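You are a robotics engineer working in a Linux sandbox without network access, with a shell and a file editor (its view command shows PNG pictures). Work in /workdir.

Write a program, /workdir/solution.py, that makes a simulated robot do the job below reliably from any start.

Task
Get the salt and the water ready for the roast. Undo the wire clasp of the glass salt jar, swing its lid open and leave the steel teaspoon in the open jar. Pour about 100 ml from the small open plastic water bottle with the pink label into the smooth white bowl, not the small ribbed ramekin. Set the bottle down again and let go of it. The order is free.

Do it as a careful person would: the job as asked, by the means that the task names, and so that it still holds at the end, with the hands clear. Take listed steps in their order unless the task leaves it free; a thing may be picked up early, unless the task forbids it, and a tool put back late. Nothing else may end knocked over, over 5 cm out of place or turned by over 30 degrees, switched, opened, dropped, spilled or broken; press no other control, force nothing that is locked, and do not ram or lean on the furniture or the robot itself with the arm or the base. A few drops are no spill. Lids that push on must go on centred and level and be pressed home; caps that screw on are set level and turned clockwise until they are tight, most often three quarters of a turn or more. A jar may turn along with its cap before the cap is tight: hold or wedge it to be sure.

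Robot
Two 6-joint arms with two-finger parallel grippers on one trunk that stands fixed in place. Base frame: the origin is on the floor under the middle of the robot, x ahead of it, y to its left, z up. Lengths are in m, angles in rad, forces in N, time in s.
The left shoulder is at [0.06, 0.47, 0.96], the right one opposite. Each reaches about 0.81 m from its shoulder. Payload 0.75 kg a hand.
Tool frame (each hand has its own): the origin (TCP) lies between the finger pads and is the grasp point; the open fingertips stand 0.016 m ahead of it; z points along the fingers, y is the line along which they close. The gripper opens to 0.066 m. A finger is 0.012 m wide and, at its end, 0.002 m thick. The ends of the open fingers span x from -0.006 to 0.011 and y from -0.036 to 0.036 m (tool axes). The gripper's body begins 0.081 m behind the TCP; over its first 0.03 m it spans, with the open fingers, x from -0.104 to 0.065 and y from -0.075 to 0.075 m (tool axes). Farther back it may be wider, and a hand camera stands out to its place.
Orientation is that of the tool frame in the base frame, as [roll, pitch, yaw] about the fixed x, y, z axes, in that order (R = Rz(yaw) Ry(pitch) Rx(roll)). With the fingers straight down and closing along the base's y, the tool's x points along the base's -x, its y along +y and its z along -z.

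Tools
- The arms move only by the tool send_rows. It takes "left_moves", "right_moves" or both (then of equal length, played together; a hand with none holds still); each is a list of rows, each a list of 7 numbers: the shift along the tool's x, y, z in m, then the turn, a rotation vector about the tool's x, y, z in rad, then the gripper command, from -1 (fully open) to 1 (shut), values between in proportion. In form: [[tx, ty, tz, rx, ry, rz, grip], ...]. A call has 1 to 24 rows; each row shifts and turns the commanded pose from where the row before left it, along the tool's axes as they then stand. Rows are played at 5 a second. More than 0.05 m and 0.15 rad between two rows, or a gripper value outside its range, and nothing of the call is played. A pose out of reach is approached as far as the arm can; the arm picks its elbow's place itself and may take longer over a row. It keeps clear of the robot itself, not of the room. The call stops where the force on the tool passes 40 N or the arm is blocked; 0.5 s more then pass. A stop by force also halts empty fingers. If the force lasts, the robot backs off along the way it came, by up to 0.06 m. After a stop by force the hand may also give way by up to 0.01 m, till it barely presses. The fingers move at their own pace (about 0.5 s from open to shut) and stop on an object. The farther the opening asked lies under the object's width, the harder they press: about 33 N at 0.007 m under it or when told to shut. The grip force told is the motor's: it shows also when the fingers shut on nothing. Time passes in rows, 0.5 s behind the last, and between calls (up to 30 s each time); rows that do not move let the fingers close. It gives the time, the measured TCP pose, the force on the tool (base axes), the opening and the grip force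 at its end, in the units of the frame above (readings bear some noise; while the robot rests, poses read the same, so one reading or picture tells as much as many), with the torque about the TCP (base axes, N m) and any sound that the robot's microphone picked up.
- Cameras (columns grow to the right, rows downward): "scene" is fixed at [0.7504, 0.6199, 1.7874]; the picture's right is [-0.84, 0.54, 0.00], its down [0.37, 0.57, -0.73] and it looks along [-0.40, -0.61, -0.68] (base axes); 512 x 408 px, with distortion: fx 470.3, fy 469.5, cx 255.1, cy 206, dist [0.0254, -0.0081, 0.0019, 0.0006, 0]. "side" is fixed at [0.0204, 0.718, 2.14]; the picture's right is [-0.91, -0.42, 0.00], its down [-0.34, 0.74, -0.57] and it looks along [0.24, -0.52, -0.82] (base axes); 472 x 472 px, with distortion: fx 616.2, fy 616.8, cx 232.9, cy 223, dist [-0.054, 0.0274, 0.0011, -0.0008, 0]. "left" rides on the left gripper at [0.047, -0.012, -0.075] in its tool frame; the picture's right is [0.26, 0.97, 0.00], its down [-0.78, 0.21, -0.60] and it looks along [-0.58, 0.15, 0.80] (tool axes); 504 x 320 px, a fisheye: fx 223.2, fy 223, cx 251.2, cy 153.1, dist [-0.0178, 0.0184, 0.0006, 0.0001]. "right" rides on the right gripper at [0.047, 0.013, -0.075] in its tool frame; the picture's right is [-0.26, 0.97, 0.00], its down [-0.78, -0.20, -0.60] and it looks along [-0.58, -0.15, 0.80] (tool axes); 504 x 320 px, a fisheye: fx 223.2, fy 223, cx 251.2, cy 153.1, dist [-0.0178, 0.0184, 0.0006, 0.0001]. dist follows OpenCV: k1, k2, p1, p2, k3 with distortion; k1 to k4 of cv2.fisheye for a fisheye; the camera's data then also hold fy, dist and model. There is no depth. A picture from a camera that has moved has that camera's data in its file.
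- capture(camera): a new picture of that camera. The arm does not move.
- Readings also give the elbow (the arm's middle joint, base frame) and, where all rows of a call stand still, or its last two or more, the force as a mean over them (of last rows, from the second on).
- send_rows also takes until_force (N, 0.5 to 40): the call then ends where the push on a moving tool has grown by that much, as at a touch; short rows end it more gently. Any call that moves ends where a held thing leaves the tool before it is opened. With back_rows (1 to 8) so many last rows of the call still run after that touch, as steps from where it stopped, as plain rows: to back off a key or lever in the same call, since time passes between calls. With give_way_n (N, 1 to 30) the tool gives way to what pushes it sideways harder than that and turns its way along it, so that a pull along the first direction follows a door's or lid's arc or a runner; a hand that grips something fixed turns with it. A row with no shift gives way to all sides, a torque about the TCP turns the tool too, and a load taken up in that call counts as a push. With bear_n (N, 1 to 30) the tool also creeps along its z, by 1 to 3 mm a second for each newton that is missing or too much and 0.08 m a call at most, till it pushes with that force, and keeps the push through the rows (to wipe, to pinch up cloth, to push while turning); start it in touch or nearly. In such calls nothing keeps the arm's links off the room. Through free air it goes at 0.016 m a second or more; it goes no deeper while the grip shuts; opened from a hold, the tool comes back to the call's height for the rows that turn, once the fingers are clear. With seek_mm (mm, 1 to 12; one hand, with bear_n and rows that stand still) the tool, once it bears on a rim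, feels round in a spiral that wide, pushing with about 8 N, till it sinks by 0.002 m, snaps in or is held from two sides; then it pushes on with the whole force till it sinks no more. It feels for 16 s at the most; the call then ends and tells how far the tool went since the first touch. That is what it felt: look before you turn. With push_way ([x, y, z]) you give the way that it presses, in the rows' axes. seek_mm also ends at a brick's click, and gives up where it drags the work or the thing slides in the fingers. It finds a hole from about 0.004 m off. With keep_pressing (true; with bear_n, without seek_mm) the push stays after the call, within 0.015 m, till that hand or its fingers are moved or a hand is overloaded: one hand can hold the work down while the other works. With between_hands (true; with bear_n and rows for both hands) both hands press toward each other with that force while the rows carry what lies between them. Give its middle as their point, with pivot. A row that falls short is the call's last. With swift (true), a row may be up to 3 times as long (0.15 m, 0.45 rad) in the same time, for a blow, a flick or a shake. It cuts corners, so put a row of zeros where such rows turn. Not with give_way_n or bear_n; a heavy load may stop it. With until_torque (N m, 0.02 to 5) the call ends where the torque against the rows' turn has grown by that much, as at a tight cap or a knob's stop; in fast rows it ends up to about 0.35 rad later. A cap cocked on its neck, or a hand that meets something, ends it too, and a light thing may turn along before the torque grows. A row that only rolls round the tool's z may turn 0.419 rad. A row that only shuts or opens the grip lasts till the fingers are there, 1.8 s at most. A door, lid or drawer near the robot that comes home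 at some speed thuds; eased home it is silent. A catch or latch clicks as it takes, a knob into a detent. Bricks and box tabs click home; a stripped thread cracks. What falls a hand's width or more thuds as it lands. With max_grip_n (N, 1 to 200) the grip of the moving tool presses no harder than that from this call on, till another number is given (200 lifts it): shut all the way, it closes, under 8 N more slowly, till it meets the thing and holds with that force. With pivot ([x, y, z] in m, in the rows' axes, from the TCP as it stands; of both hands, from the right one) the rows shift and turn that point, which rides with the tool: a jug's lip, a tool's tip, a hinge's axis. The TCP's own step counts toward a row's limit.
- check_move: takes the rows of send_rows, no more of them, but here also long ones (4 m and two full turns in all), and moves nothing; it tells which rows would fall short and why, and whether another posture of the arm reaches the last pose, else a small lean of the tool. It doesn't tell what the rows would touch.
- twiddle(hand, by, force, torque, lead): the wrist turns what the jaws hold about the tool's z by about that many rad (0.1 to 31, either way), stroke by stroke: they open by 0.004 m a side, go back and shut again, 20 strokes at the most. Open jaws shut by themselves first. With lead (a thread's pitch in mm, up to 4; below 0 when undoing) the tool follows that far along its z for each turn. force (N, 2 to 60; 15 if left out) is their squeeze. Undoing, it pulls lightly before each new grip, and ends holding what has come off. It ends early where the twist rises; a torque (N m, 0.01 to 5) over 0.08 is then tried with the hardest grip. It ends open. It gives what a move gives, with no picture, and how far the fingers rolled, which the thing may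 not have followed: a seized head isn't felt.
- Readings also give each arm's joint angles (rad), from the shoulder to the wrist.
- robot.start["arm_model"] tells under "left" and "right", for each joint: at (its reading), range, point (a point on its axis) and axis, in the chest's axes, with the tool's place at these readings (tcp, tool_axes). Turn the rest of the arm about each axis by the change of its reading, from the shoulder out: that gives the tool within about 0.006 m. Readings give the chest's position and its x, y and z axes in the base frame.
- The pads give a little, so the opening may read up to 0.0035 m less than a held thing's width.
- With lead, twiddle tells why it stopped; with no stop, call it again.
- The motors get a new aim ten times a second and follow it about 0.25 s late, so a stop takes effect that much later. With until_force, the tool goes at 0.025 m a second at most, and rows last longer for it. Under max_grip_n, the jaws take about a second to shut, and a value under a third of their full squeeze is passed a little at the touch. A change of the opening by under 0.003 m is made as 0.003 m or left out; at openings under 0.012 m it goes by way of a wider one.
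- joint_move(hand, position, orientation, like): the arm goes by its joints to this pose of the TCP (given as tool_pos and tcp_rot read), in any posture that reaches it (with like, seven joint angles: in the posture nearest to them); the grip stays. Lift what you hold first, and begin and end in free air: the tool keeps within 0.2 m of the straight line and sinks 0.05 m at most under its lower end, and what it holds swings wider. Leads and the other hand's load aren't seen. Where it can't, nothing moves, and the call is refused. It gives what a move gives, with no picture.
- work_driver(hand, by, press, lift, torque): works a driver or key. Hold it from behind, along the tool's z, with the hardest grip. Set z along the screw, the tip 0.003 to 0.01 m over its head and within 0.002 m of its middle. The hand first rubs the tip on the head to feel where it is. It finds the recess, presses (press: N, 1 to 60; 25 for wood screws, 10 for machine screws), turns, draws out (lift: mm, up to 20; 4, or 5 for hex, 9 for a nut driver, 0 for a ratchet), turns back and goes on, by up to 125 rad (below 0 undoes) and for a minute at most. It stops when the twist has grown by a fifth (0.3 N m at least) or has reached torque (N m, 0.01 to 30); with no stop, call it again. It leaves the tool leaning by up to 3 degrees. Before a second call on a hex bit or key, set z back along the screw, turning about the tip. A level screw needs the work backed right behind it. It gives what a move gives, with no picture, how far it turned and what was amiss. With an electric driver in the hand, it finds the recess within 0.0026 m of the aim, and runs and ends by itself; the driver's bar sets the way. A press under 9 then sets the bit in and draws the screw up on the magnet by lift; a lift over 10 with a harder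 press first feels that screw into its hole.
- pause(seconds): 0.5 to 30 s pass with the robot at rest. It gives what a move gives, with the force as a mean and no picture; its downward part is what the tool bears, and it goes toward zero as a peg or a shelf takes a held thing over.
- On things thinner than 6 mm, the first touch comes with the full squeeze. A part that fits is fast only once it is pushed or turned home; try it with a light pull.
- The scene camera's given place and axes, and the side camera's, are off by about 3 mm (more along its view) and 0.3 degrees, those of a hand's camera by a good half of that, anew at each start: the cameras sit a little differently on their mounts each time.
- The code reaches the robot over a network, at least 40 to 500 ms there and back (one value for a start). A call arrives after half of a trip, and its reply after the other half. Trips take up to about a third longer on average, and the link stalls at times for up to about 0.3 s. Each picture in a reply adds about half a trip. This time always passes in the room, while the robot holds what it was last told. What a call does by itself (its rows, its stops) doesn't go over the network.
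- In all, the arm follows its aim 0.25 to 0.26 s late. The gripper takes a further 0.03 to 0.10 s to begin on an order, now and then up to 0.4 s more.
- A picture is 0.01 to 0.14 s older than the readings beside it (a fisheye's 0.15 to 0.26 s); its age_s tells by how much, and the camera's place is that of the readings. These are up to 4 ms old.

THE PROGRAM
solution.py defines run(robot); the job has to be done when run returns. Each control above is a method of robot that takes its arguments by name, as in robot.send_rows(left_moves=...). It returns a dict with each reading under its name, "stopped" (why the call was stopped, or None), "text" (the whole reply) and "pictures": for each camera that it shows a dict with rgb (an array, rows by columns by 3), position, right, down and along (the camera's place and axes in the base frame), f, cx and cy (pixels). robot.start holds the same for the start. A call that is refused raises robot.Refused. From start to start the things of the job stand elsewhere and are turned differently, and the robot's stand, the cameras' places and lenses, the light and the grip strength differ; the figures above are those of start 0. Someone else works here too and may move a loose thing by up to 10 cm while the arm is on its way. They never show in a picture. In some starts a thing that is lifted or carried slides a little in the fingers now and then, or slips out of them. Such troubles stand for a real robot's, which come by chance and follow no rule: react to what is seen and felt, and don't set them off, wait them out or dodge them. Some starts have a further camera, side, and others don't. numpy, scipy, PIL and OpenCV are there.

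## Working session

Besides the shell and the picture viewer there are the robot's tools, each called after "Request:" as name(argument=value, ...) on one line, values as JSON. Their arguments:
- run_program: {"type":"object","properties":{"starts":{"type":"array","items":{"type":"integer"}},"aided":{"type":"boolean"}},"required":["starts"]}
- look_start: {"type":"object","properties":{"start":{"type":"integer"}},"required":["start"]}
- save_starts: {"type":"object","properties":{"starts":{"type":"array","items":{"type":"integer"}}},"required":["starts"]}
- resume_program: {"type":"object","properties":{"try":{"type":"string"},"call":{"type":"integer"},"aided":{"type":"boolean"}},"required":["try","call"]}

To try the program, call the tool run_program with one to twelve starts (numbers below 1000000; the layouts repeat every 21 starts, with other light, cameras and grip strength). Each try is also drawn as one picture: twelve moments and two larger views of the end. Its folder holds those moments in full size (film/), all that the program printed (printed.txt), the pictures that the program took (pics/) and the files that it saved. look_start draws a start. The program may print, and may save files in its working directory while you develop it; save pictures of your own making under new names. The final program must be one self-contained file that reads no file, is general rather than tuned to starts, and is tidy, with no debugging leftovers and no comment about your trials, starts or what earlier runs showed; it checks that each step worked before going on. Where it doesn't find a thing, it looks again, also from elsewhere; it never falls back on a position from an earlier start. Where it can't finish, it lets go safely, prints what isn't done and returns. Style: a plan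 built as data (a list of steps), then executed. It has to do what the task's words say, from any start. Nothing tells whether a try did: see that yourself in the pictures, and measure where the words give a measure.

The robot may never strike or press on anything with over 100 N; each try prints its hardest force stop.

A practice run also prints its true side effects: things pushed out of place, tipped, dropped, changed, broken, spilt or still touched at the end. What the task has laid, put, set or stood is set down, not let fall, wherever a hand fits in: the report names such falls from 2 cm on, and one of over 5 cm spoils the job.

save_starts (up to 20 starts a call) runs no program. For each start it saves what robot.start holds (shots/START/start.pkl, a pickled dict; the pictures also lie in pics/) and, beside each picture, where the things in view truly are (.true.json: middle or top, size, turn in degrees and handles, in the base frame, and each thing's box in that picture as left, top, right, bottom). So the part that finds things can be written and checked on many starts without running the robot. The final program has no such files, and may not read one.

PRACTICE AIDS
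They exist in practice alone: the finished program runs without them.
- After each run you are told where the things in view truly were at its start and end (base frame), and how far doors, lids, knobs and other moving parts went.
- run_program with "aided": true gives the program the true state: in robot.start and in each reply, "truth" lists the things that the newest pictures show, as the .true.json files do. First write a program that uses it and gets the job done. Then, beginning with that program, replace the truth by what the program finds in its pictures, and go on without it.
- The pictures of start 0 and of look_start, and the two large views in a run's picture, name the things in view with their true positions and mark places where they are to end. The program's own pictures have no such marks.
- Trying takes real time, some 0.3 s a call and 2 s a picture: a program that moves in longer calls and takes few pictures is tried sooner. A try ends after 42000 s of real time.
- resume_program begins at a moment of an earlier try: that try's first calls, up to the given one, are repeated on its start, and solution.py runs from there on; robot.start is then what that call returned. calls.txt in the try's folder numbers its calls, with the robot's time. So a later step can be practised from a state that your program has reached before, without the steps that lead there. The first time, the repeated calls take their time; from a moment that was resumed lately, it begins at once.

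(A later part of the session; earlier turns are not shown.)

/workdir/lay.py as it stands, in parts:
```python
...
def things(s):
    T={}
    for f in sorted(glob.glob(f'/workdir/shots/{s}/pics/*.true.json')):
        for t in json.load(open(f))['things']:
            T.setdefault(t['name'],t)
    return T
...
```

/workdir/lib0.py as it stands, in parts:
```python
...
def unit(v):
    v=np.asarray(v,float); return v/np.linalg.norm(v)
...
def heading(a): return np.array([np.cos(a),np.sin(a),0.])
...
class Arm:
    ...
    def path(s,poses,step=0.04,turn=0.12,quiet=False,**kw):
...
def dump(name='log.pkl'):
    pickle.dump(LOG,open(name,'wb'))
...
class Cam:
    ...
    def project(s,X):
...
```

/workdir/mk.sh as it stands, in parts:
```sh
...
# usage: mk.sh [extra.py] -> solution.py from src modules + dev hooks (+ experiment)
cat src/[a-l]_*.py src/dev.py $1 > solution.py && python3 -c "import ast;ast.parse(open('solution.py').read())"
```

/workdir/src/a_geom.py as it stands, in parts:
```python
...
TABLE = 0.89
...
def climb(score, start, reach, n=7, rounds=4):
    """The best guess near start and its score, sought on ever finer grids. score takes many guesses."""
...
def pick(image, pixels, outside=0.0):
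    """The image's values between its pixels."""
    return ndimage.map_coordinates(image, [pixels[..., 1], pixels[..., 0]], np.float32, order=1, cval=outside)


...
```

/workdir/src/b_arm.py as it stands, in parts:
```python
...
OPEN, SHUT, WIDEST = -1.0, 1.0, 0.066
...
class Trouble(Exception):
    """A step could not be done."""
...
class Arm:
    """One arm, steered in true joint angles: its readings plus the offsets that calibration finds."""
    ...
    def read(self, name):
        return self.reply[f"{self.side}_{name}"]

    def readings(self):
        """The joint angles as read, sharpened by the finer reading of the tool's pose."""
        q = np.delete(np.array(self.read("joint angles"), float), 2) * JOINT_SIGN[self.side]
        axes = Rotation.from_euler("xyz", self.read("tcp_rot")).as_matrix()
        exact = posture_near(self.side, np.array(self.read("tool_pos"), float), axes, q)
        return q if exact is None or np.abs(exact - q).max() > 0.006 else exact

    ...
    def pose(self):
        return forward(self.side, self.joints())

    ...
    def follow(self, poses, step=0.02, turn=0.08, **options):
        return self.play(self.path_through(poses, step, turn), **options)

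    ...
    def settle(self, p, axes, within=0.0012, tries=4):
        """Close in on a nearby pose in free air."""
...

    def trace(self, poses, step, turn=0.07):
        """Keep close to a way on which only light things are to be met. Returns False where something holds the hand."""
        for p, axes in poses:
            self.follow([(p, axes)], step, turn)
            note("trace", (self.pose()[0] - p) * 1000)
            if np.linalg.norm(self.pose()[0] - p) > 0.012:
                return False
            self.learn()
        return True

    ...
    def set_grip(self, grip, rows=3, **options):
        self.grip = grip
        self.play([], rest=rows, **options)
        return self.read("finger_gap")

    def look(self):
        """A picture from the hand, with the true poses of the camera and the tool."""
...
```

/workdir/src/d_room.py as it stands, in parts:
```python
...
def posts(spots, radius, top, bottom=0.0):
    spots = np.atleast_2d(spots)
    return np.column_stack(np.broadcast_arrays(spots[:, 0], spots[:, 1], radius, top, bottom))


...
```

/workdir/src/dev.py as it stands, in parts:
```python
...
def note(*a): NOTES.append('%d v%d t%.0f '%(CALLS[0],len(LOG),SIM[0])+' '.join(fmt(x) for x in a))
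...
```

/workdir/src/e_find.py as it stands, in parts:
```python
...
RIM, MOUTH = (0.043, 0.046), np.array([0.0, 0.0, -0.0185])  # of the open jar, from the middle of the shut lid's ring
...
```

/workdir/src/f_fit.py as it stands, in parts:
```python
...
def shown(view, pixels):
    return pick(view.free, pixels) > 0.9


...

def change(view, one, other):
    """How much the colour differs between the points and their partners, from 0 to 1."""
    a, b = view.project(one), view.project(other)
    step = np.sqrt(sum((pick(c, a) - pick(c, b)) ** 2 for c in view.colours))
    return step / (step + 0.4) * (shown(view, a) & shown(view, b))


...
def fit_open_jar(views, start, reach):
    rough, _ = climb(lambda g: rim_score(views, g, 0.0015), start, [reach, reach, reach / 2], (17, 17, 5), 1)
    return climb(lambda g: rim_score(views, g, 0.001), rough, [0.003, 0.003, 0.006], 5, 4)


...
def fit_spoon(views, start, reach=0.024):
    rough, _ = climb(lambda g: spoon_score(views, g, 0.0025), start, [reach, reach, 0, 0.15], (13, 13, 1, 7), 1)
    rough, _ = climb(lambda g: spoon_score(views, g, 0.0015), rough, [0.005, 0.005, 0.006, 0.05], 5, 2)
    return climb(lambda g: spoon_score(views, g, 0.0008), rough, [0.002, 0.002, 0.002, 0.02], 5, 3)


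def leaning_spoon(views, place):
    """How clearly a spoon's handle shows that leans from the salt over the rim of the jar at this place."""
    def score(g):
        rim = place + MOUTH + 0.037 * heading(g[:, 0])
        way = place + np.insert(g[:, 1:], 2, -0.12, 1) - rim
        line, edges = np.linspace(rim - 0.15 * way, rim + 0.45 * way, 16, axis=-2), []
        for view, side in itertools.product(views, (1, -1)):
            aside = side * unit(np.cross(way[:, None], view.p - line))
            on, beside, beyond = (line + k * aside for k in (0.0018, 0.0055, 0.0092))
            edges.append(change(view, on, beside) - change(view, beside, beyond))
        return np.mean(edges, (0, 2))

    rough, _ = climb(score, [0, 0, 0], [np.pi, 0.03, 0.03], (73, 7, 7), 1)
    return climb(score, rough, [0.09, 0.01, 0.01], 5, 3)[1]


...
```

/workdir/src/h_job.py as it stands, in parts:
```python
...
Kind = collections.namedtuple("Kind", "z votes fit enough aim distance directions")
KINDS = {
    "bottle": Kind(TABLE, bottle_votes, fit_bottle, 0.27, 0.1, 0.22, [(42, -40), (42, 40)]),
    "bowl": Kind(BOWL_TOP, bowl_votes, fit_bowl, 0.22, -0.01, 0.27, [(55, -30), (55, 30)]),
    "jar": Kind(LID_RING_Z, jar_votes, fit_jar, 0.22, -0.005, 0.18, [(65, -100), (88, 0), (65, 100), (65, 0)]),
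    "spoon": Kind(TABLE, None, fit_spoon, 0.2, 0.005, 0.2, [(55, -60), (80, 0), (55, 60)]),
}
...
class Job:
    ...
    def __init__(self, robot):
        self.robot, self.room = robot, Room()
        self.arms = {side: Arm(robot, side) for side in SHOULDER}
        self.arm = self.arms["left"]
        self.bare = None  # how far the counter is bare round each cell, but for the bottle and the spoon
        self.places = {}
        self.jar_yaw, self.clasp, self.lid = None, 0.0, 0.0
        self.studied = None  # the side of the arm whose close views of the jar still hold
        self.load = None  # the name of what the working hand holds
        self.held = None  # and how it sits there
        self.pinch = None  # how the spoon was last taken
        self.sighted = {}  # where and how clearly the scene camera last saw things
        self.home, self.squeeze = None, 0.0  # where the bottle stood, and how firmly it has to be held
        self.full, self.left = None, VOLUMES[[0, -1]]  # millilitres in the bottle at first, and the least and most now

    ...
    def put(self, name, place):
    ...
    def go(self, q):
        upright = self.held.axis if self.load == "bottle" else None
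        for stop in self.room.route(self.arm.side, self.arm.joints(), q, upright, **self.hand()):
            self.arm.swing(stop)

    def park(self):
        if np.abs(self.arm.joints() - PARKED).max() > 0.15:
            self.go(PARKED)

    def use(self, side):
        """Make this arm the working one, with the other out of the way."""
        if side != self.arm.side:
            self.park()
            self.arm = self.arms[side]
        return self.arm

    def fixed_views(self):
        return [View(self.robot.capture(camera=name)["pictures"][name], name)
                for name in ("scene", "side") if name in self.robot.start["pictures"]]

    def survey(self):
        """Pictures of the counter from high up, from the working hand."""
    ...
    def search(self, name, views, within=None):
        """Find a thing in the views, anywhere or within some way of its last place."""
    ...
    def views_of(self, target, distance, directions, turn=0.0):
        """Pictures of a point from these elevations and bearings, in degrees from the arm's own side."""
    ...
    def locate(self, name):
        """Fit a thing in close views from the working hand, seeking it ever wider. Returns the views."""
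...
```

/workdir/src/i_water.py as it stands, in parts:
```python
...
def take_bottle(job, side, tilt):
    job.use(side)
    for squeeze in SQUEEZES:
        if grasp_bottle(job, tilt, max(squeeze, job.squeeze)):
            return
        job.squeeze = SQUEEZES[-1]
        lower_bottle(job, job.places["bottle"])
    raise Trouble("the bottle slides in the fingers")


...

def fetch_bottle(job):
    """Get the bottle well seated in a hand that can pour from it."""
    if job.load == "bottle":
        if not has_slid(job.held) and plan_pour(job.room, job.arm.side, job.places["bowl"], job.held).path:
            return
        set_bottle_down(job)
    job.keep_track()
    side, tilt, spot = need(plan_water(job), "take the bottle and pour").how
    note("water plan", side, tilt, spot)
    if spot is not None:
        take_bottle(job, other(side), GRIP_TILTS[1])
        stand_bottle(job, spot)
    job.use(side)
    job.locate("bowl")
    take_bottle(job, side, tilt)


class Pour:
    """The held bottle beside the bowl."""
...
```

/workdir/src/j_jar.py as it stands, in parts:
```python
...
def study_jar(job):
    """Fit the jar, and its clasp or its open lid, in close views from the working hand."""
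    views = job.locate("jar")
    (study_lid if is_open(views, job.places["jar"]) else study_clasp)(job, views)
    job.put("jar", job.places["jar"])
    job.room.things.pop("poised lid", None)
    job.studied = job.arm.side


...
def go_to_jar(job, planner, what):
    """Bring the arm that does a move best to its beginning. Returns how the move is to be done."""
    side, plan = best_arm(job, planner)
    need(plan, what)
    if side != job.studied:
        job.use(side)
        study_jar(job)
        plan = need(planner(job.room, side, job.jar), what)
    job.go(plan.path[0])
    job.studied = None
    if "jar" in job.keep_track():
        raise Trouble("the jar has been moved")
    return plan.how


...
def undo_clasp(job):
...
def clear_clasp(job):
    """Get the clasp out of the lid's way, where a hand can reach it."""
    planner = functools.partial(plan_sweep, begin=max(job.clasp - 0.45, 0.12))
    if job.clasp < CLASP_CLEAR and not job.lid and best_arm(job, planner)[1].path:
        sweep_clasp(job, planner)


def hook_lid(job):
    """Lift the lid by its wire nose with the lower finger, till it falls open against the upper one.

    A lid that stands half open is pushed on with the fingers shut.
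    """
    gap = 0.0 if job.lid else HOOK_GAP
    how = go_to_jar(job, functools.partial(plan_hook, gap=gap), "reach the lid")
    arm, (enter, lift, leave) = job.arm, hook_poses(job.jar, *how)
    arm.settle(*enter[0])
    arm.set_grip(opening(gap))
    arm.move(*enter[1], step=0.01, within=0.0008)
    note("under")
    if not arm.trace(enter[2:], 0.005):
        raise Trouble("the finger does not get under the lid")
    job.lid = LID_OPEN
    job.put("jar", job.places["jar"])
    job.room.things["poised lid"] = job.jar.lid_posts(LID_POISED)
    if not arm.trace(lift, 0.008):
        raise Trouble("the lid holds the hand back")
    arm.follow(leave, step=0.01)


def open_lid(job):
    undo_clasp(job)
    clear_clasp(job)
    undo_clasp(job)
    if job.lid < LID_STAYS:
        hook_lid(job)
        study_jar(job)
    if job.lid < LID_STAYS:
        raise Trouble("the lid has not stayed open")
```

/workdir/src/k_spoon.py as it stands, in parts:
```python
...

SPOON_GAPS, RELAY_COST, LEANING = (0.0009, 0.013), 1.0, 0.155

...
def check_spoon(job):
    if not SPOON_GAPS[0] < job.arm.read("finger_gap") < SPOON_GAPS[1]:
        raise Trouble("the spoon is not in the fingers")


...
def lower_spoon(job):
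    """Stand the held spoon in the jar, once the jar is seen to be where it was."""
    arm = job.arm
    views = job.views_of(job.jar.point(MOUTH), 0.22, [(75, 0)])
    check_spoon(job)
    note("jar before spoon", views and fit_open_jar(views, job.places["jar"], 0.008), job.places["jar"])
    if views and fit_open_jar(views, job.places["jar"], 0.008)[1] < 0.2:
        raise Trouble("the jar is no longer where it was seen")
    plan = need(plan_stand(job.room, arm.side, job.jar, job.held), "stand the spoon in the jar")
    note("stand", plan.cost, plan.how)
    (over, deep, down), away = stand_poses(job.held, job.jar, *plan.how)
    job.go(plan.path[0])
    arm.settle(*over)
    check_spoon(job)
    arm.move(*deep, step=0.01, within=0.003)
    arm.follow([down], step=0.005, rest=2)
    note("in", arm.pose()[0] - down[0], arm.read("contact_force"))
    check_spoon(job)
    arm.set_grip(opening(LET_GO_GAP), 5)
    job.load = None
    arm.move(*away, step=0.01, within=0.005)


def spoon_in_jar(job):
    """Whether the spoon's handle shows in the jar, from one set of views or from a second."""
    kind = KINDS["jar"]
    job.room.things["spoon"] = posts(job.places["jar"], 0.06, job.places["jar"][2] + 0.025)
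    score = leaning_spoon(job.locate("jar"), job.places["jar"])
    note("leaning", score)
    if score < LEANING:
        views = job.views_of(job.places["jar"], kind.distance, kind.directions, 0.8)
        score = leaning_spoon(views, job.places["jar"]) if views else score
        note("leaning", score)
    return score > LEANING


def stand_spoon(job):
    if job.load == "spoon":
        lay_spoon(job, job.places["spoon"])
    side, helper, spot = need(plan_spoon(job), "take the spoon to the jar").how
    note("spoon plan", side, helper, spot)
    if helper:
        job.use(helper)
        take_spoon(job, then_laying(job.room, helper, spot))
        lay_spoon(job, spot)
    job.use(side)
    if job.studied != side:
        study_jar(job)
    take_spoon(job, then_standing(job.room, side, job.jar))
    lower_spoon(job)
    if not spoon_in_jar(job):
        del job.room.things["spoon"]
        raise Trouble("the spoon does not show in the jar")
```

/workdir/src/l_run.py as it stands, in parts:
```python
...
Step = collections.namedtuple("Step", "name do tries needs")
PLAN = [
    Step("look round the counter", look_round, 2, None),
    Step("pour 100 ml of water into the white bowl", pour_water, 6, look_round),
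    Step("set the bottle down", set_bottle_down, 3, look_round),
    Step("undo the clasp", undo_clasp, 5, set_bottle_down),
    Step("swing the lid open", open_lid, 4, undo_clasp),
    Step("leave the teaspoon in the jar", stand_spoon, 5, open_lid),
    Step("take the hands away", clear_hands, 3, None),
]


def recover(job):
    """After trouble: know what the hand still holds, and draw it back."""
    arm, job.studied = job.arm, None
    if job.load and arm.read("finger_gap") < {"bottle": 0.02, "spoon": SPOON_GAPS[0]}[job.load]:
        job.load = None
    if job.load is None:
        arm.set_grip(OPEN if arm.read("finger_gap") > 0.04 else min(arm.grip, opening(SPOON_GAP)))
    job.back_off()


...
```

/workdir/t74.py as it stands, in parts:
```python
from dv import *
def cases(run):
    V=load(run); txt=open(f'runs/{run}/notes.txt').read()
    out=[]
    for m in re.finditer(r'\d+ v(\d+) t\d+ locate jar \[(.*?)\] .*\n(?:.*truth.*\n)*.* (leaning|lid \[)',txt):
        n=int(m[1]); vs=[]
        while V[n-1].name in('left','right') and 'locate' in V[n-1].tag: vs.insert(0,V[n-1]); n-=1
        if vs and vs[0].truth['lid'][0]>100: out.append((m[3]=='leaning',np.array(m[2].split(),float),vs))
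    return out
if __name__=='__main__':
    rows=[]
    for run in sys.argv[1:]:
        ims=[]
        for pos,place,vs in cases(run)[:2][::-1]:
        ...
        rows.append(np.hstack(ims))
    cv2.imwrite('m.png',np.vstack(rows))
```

```bash
cd /workdir && python3 - <<'EOF'
import re
def sub(f,a,b,n=1):
    s=open(f).read(); assert s.count(a)>=1,(f,a); open(f,'w').write(s.replace(a,b) if n==0 else s.replace(a,b,n))
sub('src/f_fit.py','''def change(view, one, other):
    """How much the colour differs between the points and their partners, from 0 to 1."""
    a, b = view.project(one), view.project(other)
    step = np.sqrt(sum((pick(c, a) - pick(c, b)) ** 2 for c in view.colours))
    return step / (step + 0.4) * (shown(view, a) & shown(view, b))
''','''def change(view, one, other, second=None):
    """How much the colour differs between the points and their partners, in this or a second view, from 0 to 1."""
    second = second or view
    a, b = view.project(one), second.project(other)
    step = np.sqrt(sum((pick(c, a) - pick(d, b)) ** 2 for c, d in zip(view.colours, second.colours)))
    return step / (step + 0.4) * (shown(view, a) & shown(second, b))
''')
s=open('src/f_fit.py').read()
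a=s.index('def leaning_spoon'); b=s.index('    rough, _ = climb(score, [0, 0, 0], [np.pi')
s=s[:a]+'''def leaning_spoon(pairs, place):
    """How clearly a spoon's handle has come to lean on the jar's rim, in pairs of like views from before and after."""
    def score(g):
        rim = place + MOUTH + 0.037 * heading(g[:, 0])
        way = place + np.insert(g[:, 1:], 2, -0.12, 1) - rim
        line, news = np.linspace(rim - 0.15 * way, rim + 0.45 * way, 16, axis=-2), []
        for before, after in pairs:
            aside = unit(np.cross(way[:, None], after.p - line))
            for by, sign in ((-0.009, -1), (-0.0012, 1), (0.0012, 1), (0.009, -1)):
                news.append(2 * sign * change(before, line + by * aside, line + by * aside, after))
        return np.mean(news, (0, 2))

'''+s[b:]
open('src/f_fit.py','w').write(s)
s=open('src/k_spoon.py').read()
a=s.index('def spoon_in_jar'); b=s.index('def stand_spoon')
s=s[:a]+'''def spoon_in_jar(job):
    """Take the views of the open jar once more. Returns whether the spoon's handle is new in them."""
    arm, place, views = job.arm, job.places["jar"], []
    arm.set_grip(OPEN)
    for before in job.jar_views:
        job.go(before.joints + arm.offset)
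        arm.settle(*before.tool, tries=1)
        views.append(arm.look())
    note("leaning", leaning_spoon(list(zip(job.jar_views, views)), place), fit_open_jar(views, place, 0.008), place)
    return fit_open_jar(views, place, 0.008)[1] > 0.2 and leaning_spoon(list(zip(job.jar_views, views)), place) > LEANING


def spoon_beside_jar(job):
    kind, views = KINDS["spoon"], job.survey()
    job.park()
    job.put("spoon", np.r_[job.places["jar"][:2], TABLE, 0])
    job.search("spoon", views + job.fixed_views(), 0.2)
    views = job.views_of(job.places["spoon"][:3], kind.distance, kind.directions)
    return bool(views) and fit_spoon(views, job.places["spoon"])[1] > 0.25


'''+s[b:]
s=s.replace('''    if not spoon_in_jar(job):
        del job.room.things["spoon"]
        raise Trouble("the spoon does not show in the jar")''','''    job.room.things["spoon"] = posts(job.places["jar"], 0.06, job.places["jar"][2] + 0.025)
    if not spoon_in_jar(job):
        if spoon_beside_jar(job):
            del job.room.things["spoon"]
            raise Trouble("the spoon lies beside the jar")
        print("The spoon was let go in the jar and is not on the counter, but it does not show clearly.")''')
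s=s.replace('''    note("in", arm.pose()[0] - down[0], arm.read("contact_force"))
    check_spoon(job)
''','''    note("in", arm.pose()[0] - down[0], arm.read("contact_force"))
''').replace('1.0, 0.155','1.0, 0.1')
open('src/k_spoon.py','w').write(s)
sub('src/h_job.py','Kind(TABLE, None, fit_spoon, 0.2,','Kind(TABLE, None, fit_spoon, 0.225,')
sub('src/h_job.py','''        self.studied = None  # the side of the arm whose close views of the jar still hold
''','''        self.jar_views, self.studied = [], None  # the last close views of the jar, and their arm while they still hold
''')
sub('src/j_jar.py','''    views = job.locate("jar")
    (study_lid''','''    views = job.jar_views = job.locate("jar")
    (study_lid''')
sub('src/j_jar.py','''    if side != job.studied:
        job.use(side)
        study_jar(job)''','''    job.use(side)
    if side != job.studied:
        study_jar(job)''')
sub('src/j_jar.py','arm.trace(lift, 0.008)','arm.trace(lift, 0.008, slack=0.03)')
sub('src/b_arm.py','def trace(self, poses, step, turn=0.07):','def trace(self, poses, step, slack=0.015):')
sub('src/b_arm.py','self.follow([(p, axes)], step, turn)\n            note','self.follow([(p, axes)], step, 0.07)\n            note')
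sub('src/b_arm.py','- p) > 0.012:','- p) > slack:')
sub('src/i_water.py','''    fetch_bottle(job)
    pour = Pour(job)''','''    job.studied = None
    fetch_bottle(job)
    pour = Pour(job)''')
s=open('src/l_run.py').read()
a=s.index('PLAN = ['); b=s.index('def recover')
s=s[:a]+'''PLAN = [
    Step("look round the counter", look_round, 2, None),
    Step("undo the clasp", undo_clasp, 6, look_round),
    Step("push the clasp down", clear_clasp, 2, undo_clasp),
    Step("pour 100 ml of water into the white bowl", pour_water, 6, look_round),
    Step("set the bottle down", set_bottle_down, 3, look_round),
    Step("swing the lid open", open_lid, 4, set_bottle_down),
    Step("leave the teaspoon in the jar", stand_spoon, 5, open_lid),
    Step("take the hands away", clear_hands, 3, None),
]


'''+s[b:]
open('src/l_run.py','w').write(s)
sub('src/j_jar.py','''    """Get the clasp out of the lid's way, where a hand can reach it."""
''','''    """Get the clasp out of the lid's way, where a hand can reach it."""
    undo_clasp(job)
''')
sub('src/j_jar.py','''def open_lid(job):
    undo_clasp(job)
''','''def open_lid(job):
''')
open('src/dev.py','a').write('''
LAG=[]
_ord=Arm._order
def _order(self,q):
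    self.last_order=_ord(self,q); return self.last_order
Arm._order=_order
_stp=Arm._stopped
def _stopped(self):
    if hasattr(self,'last_order'): LAG.append((self.side,CALLS[0],self.last_order.copy(),self.goal.copy(),self.way.copy(),self.readings(),bool(self.reply['stopped']),' '.join(x.name for x in traceback.extract_stack()[-8:-1])))
    return _stp(self)
Arm._stopped=_stopped
_run2=run
def run(robot):
    _run2(robot); pickle.dump(LAG,open('lag.pkl','wb'))
''')
open('x3.py','w').write('''PLAN=[s for s in PLAN if s.do is not pour_water]
_take=take_spoon
def take_spoon(job,sequel):
    if job.studied==job.arm.side: note("NEGATIVE"); spoon_in_jar(job)
    _take(job,sequel)
''')
EOF
cat x1.py; ./mk.sh x3.py
python3 - <<'EOF'
import sys; sys.argv=['x']; sys.path.insert(0,'/workdir')
from t74 import *
c=cases('034_start166'); b=c[0][2]; a=c[1][2]; pl=c[1][1]
print([['%.3f/%.3f'%(np.linalg.norm(x.p-y.p),leaning_spoon([(x,y)],pl)) for y in a+b] for x in b])
EOF
```

```text
PLAN=PLAN[:3]+PLAN[-1:]
[['0.075/0.319', '0.058/0.291', '0.018/0.516', '0.058/0.291', '0.000/0.000', '0.019/0.493', '0.014/0.415'], ['0.078/0.386', '0.060/0.392', '0.005/0.654', '0.071/0.362', '0.019/0.489', '0.000/0.000', '0.018/0.400'], ['0.073/0.345', '0.054/0.385', '0.022/0.566', '0.060/0.407', '0.014/0.442', '0.018/0.310', '0.000/0.000']]
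```

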